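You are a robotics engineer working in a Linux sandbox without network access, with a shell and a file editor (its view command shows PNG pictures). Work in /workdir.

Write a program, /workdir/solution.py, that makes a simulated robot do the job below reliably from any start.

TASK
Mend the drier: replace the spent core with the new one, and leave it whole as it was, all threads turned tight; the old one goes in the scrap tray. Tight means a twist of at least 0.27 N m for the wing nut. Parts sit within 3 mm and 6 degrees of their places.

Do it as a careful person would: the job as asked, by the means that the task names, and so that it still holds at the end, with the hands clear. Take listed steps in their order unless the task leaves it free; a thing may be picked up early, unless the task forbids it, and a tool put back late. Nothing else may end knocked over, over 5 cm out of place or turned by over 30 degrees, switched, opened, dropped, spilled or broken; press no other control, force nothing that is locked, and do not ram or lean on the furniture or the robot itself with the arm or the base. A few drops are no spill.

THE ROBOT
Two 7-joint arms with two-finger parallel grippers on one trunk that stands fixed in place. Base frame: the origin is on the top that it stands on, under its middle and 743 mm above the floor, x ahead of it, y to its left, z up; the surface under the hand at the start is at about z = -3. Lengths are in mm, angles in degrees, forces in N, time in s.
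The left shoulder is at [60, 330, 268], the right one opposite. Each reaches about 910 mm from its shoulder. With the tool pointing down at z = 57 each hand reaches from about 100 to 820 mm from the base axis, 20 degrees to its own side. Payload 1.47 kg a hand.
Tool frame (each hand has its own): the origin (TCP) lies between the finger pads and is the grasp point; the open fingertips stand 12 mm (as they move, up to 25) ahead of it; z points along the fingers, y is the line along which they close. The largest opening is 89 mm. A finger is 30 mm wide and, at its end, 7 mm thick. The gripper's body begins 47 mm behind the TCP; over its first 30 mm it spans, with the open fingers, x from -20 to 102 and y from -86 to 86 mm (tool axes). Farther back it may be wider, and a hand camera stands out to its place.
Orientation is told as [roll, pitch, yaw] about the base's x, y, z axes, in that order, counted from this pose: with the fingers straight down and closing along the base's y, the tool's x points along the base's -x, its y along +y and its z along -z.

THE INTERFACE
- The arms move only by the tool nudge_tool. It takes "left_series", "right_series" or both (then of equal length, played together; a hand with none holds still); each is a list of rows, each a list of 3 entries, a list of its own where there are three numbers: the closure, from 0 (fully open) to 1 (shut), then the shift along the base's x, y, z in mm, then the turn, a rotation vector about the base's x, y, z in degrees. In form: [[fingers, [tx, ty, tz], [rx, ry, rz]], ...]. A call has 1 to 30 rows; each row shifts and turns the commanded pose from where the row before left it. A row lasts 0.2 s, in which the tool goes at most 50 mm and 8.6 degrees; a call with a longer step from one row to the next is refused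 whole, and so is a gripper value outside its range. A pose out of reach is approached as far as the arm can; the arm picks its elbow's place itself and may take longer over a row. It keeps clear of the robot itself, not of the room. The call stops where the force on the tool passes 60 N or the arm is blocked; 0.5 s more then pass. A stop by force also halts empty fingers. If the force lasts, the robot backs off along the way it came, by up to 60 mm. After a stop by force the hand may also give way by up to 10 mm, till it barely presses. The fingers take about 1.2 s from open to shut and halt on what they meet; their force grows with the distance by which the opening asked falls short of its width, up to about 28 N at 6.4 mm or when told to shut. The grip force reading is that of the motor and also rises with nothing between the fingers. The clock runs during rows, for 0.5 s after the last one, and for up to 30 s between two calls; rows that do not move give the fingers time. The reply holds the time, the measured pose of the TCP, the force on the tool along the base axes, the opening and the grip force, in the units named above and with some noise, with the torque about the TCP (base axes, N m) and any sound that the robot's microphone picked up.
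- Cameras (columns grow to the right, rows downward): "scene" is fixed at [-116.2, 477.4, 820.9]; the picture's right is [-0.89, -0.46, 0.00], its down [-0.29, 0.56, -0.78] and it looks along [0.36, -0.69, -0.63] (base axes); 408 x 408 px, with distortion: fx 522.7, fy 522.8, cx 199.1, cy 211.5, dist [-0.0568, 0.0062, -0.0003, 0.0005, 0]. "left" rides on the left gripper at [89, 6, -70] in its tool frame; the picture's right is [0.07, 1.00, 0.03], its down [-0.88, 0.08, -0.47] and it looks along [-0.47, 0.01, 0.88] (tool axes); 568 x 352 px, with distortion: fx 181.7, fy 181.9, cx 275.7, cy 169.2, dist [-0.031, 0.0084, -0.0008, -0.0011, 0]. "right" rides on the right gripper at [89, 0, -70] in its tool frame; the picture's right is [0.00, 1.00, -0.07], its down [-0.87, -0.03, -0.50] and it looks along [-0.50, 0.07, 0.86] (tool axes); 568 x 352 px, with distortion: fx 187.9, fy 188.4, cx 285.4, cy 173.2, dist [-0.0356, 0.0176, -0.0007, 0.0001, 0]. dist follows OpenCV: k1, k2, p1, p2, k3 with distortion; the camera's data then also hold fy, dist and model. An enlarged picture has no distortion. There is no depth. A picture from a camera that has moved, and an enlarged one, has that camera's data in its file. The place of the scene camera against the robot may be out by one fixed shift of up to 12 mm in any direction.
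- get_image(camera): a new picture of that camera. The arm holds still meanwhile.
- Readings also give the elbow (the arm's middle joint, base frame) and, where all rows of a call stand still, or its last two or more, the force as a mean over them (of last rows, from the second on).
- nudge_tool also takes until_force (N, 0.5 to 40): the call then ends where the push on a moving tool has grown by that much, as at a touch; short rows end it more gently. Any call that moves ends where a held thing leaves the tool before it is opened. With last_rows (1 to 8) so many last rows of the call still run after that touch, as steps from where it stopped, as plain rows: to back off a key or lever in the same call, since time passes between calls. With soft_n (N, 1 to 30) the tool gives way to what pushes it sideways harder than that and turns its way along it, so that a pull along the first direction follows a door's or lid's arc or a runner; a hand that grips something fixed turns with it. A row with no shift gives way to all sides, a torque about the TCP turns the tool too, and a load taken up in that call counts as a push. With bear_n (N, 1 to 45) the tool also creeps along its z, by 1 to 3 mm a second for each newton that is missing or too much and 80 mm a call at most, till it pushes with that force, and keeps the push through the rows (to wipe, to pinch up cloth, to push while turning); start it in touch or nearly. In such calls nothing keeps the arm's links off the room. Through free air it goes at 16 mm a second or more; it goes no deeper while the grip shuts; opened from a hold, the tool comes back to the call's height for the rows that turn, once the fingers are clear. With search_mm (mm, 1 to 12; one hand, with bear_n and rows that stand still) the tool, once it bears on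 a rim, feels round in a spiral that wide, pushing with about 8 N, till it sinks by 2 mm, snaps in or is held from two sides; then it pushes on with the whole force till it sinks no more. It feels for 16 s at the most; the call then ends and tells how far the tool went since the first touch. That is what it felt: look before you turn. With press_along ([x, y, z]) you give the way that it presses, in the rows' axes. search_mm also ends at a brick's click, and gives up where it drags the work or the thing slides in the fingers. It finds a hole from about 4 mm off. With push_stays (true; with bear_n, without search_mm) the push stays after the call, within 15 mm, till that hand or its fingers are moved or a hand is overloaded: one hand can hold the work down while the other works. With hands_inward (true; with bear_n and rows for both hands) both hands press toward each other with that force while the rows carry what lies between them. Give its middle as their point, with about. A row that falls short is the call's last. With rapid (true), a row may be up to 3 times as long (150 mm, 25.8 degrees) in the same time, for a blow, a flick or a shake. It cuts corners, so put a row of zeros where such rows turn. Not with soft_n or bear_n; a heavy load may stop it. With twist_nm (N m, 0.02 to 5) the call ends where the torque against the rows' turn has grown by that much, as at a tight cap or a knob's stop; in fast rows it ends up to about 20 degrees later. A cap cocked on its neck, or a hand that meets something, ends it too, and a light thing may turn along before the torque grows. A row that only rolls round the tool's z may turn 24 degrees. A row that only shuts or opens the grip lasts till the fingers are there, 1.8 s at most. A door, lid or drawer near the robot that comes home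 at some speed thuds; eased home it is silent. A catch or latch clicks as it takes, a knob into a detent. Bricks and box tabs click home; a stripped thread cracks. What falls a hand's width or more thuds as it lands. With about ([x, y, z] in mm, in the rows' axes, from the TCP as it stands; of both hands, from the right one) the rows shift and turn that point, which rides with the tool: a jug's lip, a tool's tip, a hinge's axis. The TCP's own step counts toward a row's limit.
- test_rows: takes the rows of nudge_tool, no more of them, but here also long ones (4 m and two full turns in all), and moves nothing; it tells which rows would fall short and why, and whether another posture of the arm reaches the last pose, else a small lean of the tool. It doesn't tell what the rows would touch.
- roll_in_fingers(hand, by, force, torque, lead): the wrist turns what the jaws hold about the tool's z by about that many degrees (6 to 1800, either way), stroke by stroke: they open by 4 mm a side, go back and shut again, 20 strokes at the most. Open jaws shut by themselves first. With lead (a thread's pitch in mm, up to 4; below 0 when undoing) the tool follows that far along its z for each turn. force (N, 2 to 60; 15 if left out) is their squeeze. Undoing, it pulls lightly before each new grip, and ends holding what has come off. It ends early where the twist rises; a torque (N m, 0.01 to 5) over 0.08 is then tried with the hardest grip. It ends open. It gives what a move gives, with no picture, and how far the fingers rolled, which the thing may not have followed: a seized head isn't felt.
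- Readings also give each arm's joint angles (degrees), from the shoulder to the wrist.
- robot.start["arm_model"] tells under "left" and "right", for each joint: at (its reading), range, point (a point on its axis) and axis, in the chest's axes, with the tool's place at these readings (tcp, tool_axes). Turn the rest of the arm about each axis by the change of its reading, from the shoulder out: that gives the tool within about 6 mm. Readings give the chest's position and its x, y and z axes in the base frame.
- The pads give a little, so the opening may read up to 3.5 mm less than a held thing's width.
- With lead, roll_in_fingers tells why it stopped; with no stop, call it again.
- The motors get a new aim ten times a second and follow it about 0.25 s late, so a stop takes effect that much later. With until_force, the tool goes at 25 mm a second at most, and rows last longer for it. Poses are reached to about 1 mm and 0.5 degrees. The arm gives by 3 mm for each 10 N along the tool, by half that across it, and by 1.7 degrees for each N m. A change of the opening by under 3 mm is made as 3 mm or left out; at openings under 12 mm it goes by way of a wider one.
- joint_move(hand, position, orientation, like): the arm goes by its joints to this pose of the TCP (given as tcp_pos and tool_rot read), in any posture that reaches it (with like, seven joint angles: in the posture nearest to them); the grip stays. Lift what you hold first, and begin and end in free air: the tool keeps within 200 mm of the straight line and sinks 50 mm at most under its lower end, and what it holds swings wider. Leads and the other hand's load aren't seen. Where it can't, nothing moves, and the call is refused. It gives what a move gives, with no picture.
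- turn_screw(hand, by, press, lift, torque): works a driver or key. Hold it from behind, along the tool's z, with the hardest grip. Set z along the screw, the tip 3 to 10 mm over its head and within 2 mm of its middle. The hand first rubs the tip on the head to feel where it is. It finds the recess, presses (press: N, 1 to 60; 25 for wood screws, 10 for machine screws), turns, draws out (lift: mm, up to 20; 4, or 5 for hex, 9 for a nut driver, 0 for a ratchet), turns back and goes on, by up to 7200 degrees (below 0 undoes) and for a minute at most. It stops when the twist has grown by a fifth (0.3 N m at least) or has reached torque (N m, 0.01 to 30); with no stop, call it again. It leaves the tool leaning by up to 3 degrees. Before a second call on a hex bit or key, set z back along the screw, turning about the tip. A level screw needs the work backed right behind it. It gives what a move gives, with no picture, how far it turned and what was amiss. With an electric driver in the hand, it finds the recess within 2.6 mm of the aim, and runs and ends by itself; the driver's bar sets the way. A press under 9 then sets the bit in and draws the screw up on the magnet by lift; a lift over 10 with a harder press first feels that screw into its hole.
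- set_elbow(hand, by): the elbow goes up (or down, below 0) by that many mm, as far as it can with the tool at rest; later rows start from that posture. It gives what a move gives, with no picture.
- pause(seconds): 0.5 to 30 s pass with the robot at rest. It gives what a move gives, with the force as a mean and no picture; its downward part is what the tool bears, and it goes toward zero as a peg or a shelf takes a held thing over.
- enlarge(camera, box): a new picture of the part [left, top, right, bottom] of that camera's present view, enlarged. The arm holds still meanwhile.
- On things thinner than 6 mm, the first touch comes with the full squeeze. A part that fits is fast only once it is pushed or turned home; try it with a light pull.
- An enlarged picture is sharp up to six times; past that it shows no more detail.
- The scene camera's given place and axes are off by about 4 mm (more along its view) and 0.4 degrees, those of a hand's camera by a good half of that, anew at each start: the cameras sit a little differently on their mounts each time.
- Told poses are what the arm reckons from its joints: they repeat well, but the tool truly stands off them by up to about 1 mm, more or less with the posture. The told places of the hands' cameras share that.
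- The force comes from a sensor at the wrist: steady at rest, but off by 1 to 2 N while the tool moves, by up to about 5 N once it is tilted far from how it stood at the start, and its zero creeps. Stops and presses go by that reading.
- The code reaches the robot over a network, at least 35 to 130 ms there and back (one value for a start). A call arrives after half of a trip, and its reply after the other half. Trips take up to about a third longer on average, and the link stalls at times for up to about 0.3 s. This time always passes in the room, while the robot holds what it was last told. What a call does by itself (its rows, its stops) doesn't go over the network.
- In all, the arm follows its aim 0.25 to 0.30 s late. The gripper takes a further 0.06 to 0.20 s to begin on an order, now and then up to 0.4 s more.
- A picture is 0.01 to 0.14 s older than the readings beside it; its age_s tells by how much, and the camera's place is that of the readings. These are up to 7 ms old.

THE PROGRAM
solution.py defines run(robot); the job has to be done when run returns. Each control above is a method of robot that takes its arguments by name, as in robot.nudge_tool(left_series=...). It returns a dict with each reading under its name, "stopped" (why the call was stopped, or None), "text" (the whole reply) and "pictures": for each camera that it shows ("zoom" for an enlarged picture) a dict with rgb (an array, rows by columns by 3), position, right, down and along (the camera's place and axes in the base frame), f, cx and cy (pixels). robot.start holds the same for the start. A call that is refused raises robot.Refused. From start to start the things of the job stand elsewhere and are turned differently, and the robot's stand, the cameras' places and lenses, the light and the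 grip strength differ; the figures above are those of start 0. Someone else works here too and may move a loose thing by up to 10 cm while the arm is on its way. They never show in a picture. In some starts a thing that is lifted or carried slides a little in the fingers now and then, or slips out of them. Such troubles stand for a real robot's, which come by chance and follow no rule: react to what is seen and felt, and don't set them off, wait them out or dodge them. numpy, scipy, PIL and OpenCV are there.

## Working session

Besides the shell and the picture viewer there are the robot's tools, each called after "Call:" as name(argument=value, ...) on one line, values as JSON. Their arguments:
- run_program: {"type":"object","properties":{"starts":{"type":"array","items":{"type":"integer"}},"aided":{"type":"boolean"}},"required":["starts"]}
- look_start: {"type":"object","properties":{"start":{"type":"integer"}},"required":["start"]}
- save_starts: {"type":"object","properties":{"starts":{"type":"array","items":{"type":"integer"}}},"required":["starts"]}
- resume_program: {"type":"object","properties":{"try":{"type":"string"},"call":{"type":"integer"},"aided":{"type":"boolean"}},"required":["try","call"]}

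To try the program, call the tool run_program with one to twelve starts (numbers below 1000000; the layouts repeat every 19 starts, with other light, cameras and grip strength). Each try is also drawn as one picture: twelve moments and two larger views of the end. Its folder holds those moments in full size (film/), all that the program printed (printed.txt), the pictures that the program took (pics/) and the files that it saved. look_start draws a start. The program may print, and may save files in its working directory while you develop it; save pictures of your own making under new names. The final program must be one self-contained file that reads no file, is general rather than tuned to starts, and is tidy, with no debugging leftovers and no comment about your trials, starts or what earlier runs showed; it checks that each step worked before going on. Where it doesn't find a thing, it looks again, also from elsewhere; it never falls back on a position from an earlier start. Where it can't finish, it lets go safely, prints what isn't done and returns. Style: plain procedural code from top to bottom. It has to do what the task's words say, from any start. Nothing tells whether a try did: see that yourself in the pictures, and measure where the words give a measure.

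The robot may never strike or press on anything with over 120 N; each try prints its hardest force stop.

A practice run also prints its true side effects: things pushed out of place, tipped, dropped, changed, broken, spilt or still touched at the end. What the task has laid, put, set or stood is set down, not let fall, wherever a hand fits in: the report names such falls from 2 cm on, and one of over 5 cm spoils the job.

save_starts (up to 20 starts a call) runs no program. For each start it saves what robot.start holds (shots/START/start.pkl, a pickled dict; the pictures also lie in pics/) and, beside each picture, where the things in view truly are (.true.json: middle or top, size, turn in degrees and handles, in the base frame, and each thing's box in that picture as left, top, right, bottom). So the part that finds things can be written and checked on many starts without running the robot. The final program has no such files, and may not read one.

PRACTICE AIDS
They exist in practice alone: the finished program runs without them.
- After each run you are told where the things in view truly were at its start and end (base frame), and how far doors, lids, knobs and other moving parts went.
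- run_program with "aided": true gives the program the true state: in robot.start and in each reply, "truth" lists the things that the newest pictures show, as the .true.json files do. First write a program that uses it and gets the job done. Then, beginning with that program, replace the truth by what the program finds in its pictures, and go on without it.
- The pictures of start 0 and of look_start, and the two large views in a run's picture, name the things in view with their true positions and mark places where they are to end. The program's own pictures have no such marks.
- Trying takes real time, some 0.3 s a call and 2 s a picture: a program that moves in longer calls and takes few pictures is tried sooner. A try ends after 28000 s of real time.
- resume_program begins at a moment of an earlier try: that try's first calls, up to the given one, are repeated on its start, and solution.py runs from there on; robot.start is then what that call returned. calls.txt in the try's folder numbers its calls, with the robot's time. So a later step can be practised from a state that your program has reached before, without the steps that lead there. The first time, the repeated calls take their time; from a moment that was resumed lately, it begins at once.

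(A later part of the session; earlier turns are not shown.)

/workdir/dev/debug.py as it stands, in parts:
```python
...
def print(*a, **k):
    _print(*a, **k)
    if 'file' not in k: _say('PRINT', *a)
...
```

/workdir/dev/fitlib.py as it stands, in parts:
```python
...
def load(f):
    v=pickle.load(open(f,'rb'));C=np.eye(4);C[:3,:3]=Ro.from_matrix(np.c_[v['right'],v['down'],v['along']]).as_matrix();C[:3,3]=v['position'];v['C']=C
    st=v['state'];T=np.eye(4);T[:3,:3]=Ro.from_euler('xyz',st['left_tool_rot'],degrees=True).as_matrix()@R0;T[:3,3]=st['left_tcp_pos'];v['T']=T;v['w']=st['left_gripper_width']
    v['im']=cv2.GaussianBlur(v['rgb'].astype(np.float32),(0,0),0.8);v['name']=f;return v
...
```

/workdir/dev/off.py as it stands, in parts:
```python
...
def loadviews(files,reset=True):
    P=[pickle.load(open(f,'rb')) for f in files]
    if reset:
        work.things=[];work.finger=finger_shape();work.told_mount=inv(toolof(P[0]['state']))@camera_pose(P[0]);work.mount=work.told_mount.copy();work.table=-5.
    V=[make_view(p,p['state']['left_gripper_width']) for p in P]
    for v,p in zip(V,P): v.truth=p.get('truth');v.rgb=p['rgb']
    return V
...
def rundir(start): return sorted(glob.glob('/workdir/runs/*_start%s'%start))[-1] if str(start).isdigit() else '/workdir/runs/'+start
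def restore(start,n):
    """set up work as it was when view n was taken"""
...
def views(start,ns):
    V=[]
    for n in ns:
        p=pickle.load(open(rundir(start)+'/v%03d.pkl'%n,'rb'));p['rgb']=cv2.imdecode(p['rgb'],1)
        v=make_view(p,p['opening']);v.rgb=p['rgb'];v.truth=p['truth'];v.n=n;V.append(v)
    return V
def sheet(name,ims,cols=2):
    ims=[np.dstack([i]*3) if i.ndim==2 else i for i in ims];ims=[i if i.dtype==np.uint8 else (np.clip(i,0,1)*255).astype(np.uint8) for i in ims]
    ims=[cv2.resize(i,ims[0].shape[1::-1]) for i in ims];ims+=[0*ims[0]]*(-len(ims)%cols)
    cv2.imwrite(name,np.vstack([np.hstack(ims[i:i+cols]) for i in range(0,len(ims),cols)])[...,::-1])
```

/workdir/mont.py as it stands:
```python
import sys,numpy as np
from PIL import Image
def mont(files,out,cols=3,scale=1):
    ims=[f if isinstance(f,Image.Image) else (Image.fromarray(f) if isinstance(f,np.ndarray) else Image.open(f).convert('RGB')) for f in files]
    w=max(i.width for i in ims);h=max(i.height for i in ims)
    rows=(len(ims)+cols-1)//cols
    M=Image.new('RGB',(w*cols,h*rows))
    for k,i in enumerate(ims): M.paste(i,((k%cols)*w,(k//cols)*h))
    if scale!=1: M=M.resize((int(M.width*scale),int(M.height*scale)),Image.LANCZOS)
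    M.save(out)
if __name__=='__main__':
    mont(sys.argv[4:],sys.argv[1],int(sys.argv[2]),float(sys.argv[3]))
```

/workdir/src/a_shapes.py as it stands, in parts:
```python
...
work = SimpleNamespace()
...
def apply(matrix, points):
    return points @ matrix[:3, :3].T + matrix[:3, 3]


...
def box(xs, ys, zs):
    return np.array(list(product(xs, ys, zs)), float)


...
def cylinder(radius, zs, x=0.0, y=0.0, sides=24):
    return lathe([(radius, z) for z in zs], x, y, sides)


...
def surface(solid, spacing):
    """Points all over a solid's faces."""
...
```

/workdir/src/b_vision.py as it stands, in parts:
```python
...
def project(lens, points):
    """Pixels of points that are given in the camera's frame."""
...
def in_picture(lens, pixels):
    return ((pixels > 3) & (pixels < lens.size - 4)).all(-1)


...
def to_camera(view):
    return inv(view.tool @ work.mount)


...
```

```bash
cd /workdir && cut -c1-170 runs/016_start200/printed.txt | sed -e 's/stops so far.*//' | head -52
```

```text
ROUND 0
(280, -40, 400) [49.3, -8.0, 9.0, 97.2, 1.2, 90.6, -1.0] elbow [60.9, 317.2, 564.8] tcp [279.6, -39.5, 400.5] t 13.7 
(150, -110, 300) [57.4, -6.1, 20.0, 111.3, 2.1, 74.6, -0.7] elbow [54.1, 304.9, 565.1] tcp [149.6, -110.4, 300.5] t 15.5 
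(137, 148, 200) [58.0, -60.5, 5.8, 156.8, 5.2, 83.6, -5.3] elbow [-66.0, 521.9, 458.0] tcp [137.8, 148.5, 249.5] t 18.3 
(45, -218, 250) [64.4, 16.3, 31.4, 93.9, -8.7, 72.3, 12.6] elbow [88.8, 205.1, 537.0] tcp [45.4, -217.9, 258.4] t 22.1 
(170, -160, 360) [52.3, 5.2, 26.6, 89.8, -2.1, 85.2, -4.5] elbow [86.0, 258.0, 556.1] tcp [169.5, -159.3, 359.9] t 24.0 
(110, 145, 360) [55.3, -56.4, 9.4, 136.4, 7.9, 99.7, -14.5] elbow [-70.0, 502.0, 472.9] tcp [110.0, 144.3, 359.4] t 26.4 
(280, -40, 400) [41.3, -7.6, 16.3, 96.3, 2.0, 91.4, 11.4] elbow [59.1, 312.0, 564.9] tcp [279.5, -40.1, 401.6] t 29.2 
(200, -130, 400) [48.9, 2.4, 24.8, 86.1, -1.0, 91.4, 2.4] elbow [83.0, 270.1, 559.0] tcp [201.4, -129.7, 399.6] t 31.4 
(132, 93, 360) [52.3, -46.0, 12.4, 131.7, 8.7, 93.5, -12.5] elbow [-56.4, 462.0, 508.1] tcp [131.4, 93.2, 359.3] t 33.2 
(420, 60, 400) [31.7, -3.8, 5.0, 92.6, 0.4, 91.1, 11.8] elbow [85.9, 309.2, 564.2] tcp [419.2, 58.6, 401.3] t 36.2 
(600, 30, 360) [28.5, 23.0, 3.1, 63.0, -1.5, 94.3, 3.6] elbow [202.0, 250.1, 517.1] tcp [554.0, 39.0, 371.7] t 37.9 stopped in row 5 (left hand): the force on the tool pa
(445, 299, 200) [25.4, 11.9, 2.0, 79.7, -0.7, 90.2, 2.9] elbow [160.0, 280.0, 544.0] tcp [527.5, 92.3, 362.3] t 39.3 stopped in row 4 (left hand): the force on the tool p
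(150, 100, 150) [25.2, 13.2, 2.1, 77.3, -0.6, 92.9, 1.8] elbow [166.0, 278.0, 541.1] tcp [526.2, 94.6, 364.8] t 40.2 stopped in row 2 (left hand): the force on the tool p
(445, 299, 200) [25.2, 13.2, 2.2, 77.3, -1.1, 92.9, 1.3] elbow [166.0, 278.0, 541.1] tcp [526.5, 95.6, 365.1] t 41.2 stopped in row 2 (left hand): the force on the tool p
(150, 100, 350) [24.9, 14.0, 2.3, 75.9, -0.9, 94.4, 0.6] elbow [169.0, 277.0, 539.9] tcp [526.1, 96.4, 366.3] t 42.1 stopped in row 2 (left hand): the force on the tool p
(500, -100, 200) [36.8, 28.6, 10.4, 75.6, -5.1, 75.6, 2.1] elbow [202.8, 211.2, 500.0] tcp [500.9, -99.1, 248.3] t 45.4 
ROUND 1
(280, -40, 400) [39.9, -8.2, 17.4, 97.1, 2.4, 90.7, -5.1] elbow [56.0, 313.0, 565.0] tcp [279.8, -39.7, 400.5] t 47.9 
(150, -110, 300) [48.2, -6.2, 28.7, 111.1, 3.1, 74.7, -0.3] elbow [50.9, 303.0, 564.0] tcp [150.5, -110.7, 299.5] t 49.9 
   set_elbow [48.2, -6.3, 28.6, 111.1, 3.1, 74.7, -0.4] elbow [50.9, 303.0, 564.0] tcp [150.8, -110.7, 300.0] t 50.8 ['
(137, 148, 200) [50.6, -61.6, 11.1, 156.7, 10.0, 84.4, -9.8] elbow [-95.9, 504.2, 452.9] tcp [136.4, 148.0, 249.0] t 53.6 
(45, -218, 250) [55.8, 17.9, 41.8, 94.0, -12.5, 72.8, 21.1] elbow [103.0, 205.1, 535.1] tcp [45.6, -217.4, 259.3] t 57.5 
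   set_elbow [55.8, 17.9, 41.8, 94.0, -12.5, 72.8, 21.0] elbow [102.1, 204.9, 535.1] tcp [45.4, -217.3, 259.4] t 58.4 ['
(170, -160, 360) [41.9, 6.4, 38.2, 89.1, -3.9, 85.7, -5.5] elbow [93.1, 257.0, 555.0] tcp [170.0, -160.3, 360.1] t 60.4 
   set_elbow [42.0, 6.5, 38.2, 89.0, -4.0, 85.7, -5.4] elbow [93.0, 256.0, 553.9] tcp [169.8, -160.6, 360.0] t 61.3 ['
(110, 145, 360) [45.0, -58.4, 13.6, 136.1, 12.2, 101.3, -23.1] elbow [-105.9, 478.9, 464.9] tcp [109.5, 145.4, 359.6] t 63.7 
(280, -40, 400) [26.1, -8.5, 29.9, 96.4, 3.8, 91.3, 16.7] elbow [50.1, 306.2, 565.0] tcp [280.6, -40.5, 400.2] t 65.8 
   set_elbow [26.1, -8.6, 29.9, 96.6, 3.8, 91.1, 16.6] elbow [50.1, 306.2, 565.0] tcp [280.6, -40.4, 400.0] t 66.8 ['
(200, -130, 400) [35.3, 3.2, 39.5, 85.6, -2.0, 91.9, 5.2] elbow [86.9, 269.9, 558.0] tcp [199.7, -130.4, 400.4] t 68.3 
   set_elbow [35.2, 3.1, 39.4, 85.7, -1.9, 91.8, 5.2] elbow [86.9, 269.9, 558.0] tcp [200.2, -130.0, 400.5] t 69.2 ['
(132, 93, 360) [39.3, -48.7, 19.1, 131.5, 14.5, 95.4, -21.0] elbow [-96.0, 434.9, 499.0] tcp [131.5, 93.5, 359.1] t 71.1 
(420, 60, 400) [16.0, -3.3, 19.9, 91.9, 1.1, 91.8, 18.3] elbow [85.8, 304.0, 562.9] tcp [420.8, 59.1, 401.1] t 73.3 
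(600, 30, 360) [17.4, 22.9, 18.9, 64.9, -7.5, 92.4, 9.4] elbow [206.8, 266.0, 519.2] tcp [557.0, 38.2, 369.6] t 75.0 stopped in row 5 (left hand): the force on the tool p
(445, 299, 200) [11.9, 12.0, 18.0, 80.5, -3.8, 89.4, 5.3] elbow [163.8, 292.1, 543.9] tcp [528.0, 91.6, 361.6] t 76.3 stopped in row 4 (left hand): the force on the tool 
(150, 100, 150) [11.9, 12.9, 18.0, 78.9, -4.1, 91.1, 4.7] elbow [168.0, 290.9, 543.1] tcp [527.5, 92.9, 363.5] t 77.3 stopped in row 2 (left hand): the force on the tool 
(445, 299, 200) [12.0, 13.1, 18.1, 78.4, -4.5, 91.8, 3.8] elbow [168.9, 290.0, 542.0] tcp [527.1, 94.5, 364.3] t 78.3 stopped in row 2 (left hand): the force on the tool 
(150, 100, 350) [11.9, 14.6, 18.2, 75.9, -4.0, 94.6, 2.6] elbow [176.2, 289.0, 539.0] tcp [525.3, 96.1, 365.9] t 79.2 stopped in row 2 (left hand): the force on the tool 
(500, -100, 200) [27.2, 30.1, 24.2, 75.6, -12.6, 76.0, 4.1] elbow [218.0, 225.2, 497.1] tcp [500.9, -100.0, 247.5] t 81.8 
   set_elbow [27.2, 30.1, 24.2, 75.6, -12.6, 76.0, 4.1] elbow [218.2, 225.1, 498.0] tcp [500.8, -100.1, 247.6] t 82.7 ['
ROUND 2
(280, -40, 400) [26.1, -9.3, 29.5, 97.2, 4.4, 90.7, -11.0] elbow [47.0, 308.2, 565.0] tcp [280.0, -39.1, 400.1] t 85.1 
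   joint_move [56.0, -7.7, 2.9, 97.0, 0.3, 90.7, -7.5] elbow [64.8, 317.9, 565.0] tcp [280.7, -39.5, 400.1] t 86.6 ['
(150, -110, 300) [63.2, -6.2, 14.6, 111.7, 1.5, 74.3, -0.8] elbow [56.9, 307.2, 564.9] tcp [148.8, -109.7, 299.7] t 88.5 
(137, 148, 200) [62.0, -60.4, 3.4, 156.8, 2.9, 83.4, -2.5] elbow [-50.1, 529.7, 457.8] tcp [137.4, 148.0, 250.5] t 91.3 
(45, -218, 250) [72.0, 15.6, 22.4, 93.6, -5.9, 72.3, 7.4] elbow [80.0, 204.0, 537.0] tcp [45.5, -218.5, 257.6] t 95.0 
   joint_move [90.8, 14.6, 0.5, 93.6, 0.4, 72.1, 3.3] elbow [58.1, 205.1, 538.0] tcp [45.5, -218.5, 257.7] t 96.2 ['
(170, -160, 360) [80.7, 5.2, -3.5, 89.0, 0.0, 85.8, 0.0] elbow [76.1, 252.9, 555.0] tcp [169.9, -159.9, 360.8] t 98.0 
(110, 145, 360) [81.0, -55.6, -2.9, 136.8, -2.4, 98.7, 4.0] elbow [29.0, 540.0, 477.0] tcp [109.7, 145.1, 358.6] t 100.4 
(280, -40, 400) [76.1, -7.9, -15.1, 96.8, -1.9, 90.9, -2.1] elbow [75.8, 324.0, 565.0] tcp [279.6, -40.2, 400.5] t 103.2 
(200, -130, 400) [80.7, 2.4, -7.9, 85.8, 0.1, 91.7, -1.6] elbow [77.1, 267.8, 558.9] tcp [200.5, -129.7, 400.3] t 105.4 
(132, 93, 360) [83.1, -44.3, -6.0, 131.4, -4.1, 92.8, 5.5] elbow [45.1, 497.0, 513.9] tcp [132.6, 91.9, 361.2] t 108.0 
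```

View /workdir/runs/016_start200/film.png

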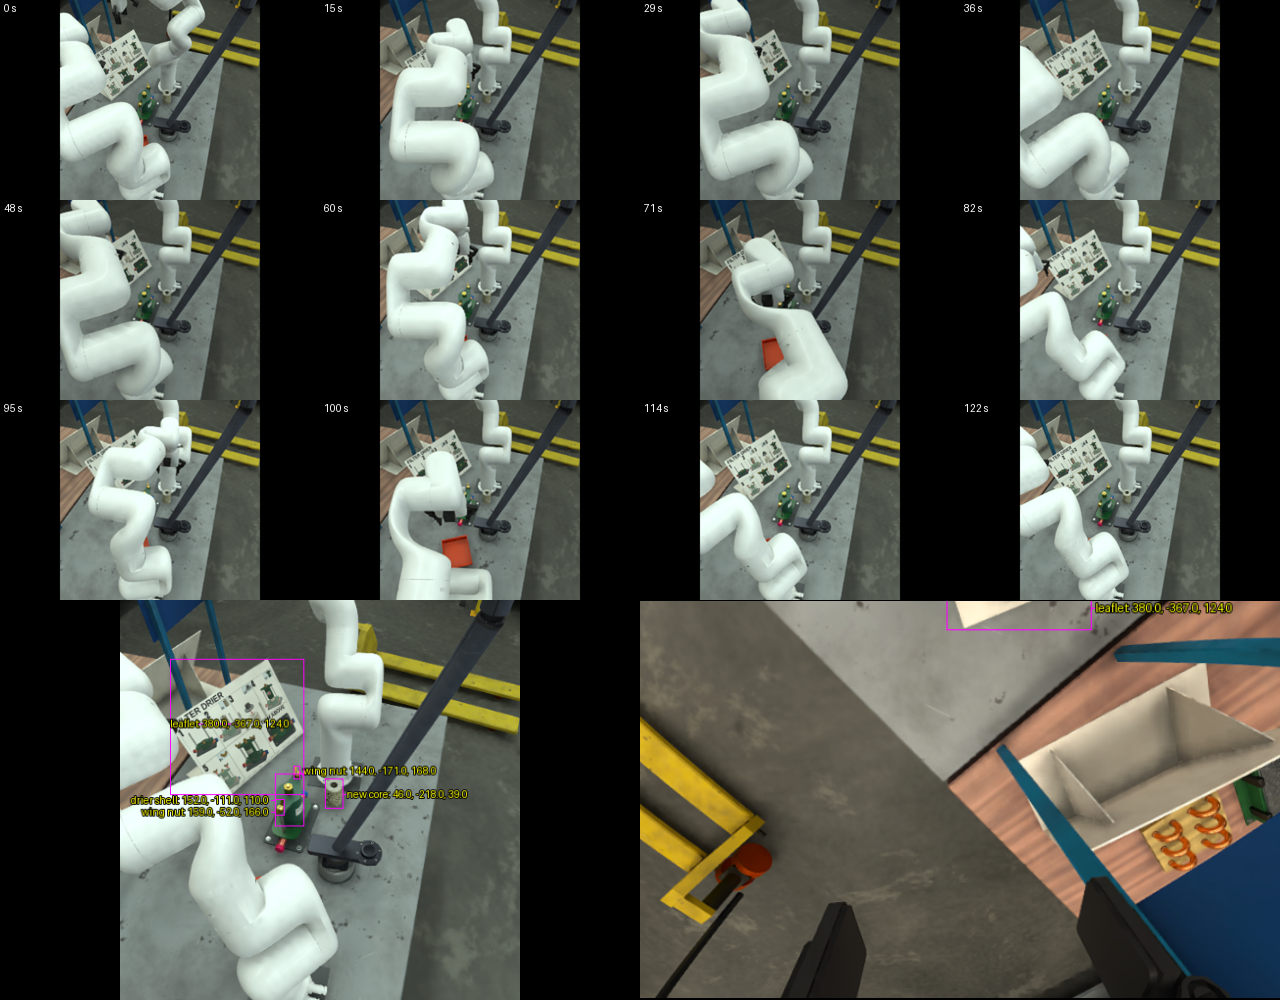

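```bash
cd /workdir && cat > dev/g1.py <<'EOF'
exec(open('/workdir/dev/off.py').read())
restore('015_start200',3)
ims=[]
for s in range(190,209):
    d=os.path.basename(sorted(glob.glob('/workdir/runs/01[2345]_start%d'%s))[-1])
    p=pickle.load(open(rundir(d)+'/v003.pkl','rb'))
    work.mount=work.told_mount=p['work']['told_mount']
    V=views(d,range(4))
    xs=np.arange(900,-300,-4.);ys=np.arange(700,-700,-4.)
    P=box(xs,ys,[-5]);acc=[];
    for v in V:
        c=apply(to_camera(v),P);u=project(v.lens,c).astype(np.float32).reshape(len(xs),len(ys),2)
        im=cv2.remap(v.image,u,None,cv2.INTER_LINEAR);ok=(cv2.remap(v.free,u,None,cv2.INTER_NEAREST)>0)&(c[:,2].reshape(len(xs),-1)>100)
        im[~ok]=np.nan;acc.append(im)
    m=np.nan_to_num(np.nanmedian(acc,0)).astype(np.uint8)
    for x in (500,600,700): m[int((900-x)/4),::4]=(255,0,255)
    cv2.putText(m,str(s-190),(3,290),0,.7,(255,255,0),2)
    ims.append(m)
sheet('/tmp/a.png',ims,5)
EOF
python3 dev/g1.py 2>&1 | grep -v -i warn | tail -3
```

```text
  m=np.nan_to_num(np.nanmedian(acc,0)).astype(np.uint8)
```

View /tmp/a.png

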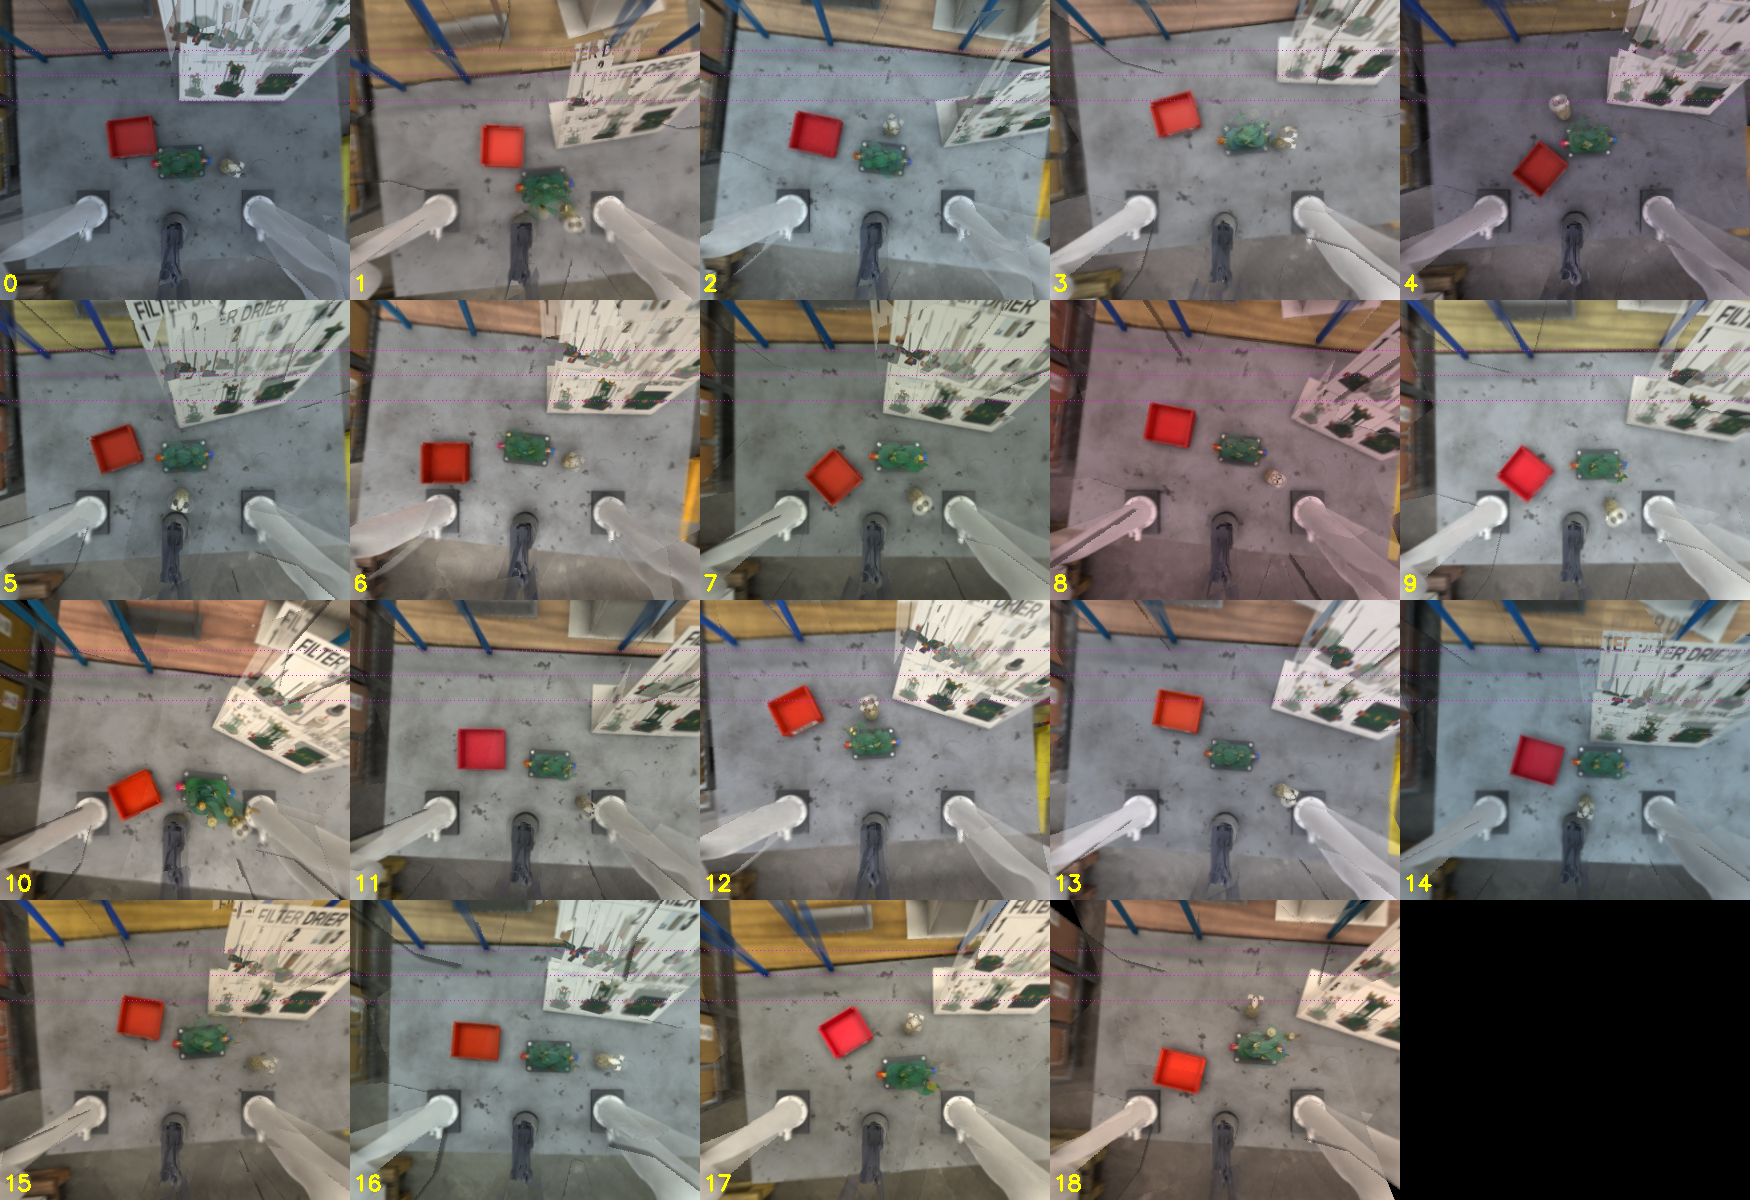

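```bash
cd /workdir && cat > dev/g2.py <<'EOF'
exec(open('/workdir/dev/off.py').read())
sys.path.insert(0,'dev');import kin
restore('015_start200',20)
for l in open('runs/015_start200/printed.txt'): print(l[:150])
sol=[cylinder(56, (0, 105), -5), box([-110, -5], [-28, 28], [0, 170]), box([-55,-10],[-22,22],[0,800]), cylinder(66,(0,330),60,-330), cylinder(55,(210,600),60-65*.87,-330+65*.5), cylinder(55,(210,600),60+65*.87,-330-65*.5)]
ims=[]
for v in views('015_start200',[0,1,2,3,4,6,8,10]):
    im=(255*(np.clip(v.image,0,255)/255)**0.75).astype(np.uint8)
    for s,c in zip(sol,[(255,0,255)]*2+[(255,255,0),(255,0,255),(0,255,255),(255,0,0)]):
        p=apply(to_camera(v),surface(s,12));p=p[p[:,2]>30];u=project(v.lens,p);u=u[in_picture(v.lens,u)&(norm(p[:,:2],axis=1)<2*p[:,2])]
        if len(u)>3: cv2.polylines(im,[cv2.convexHull(u.astype(np.int32))],True,c,1)
    ims.append(im)
sheet('/tmp/a.png',ims,3)
EOF
python3 dev/g2.py 2>&1 | tail -3
```

```text
The hand may not be clear: the hand has fallen short of its target.
```

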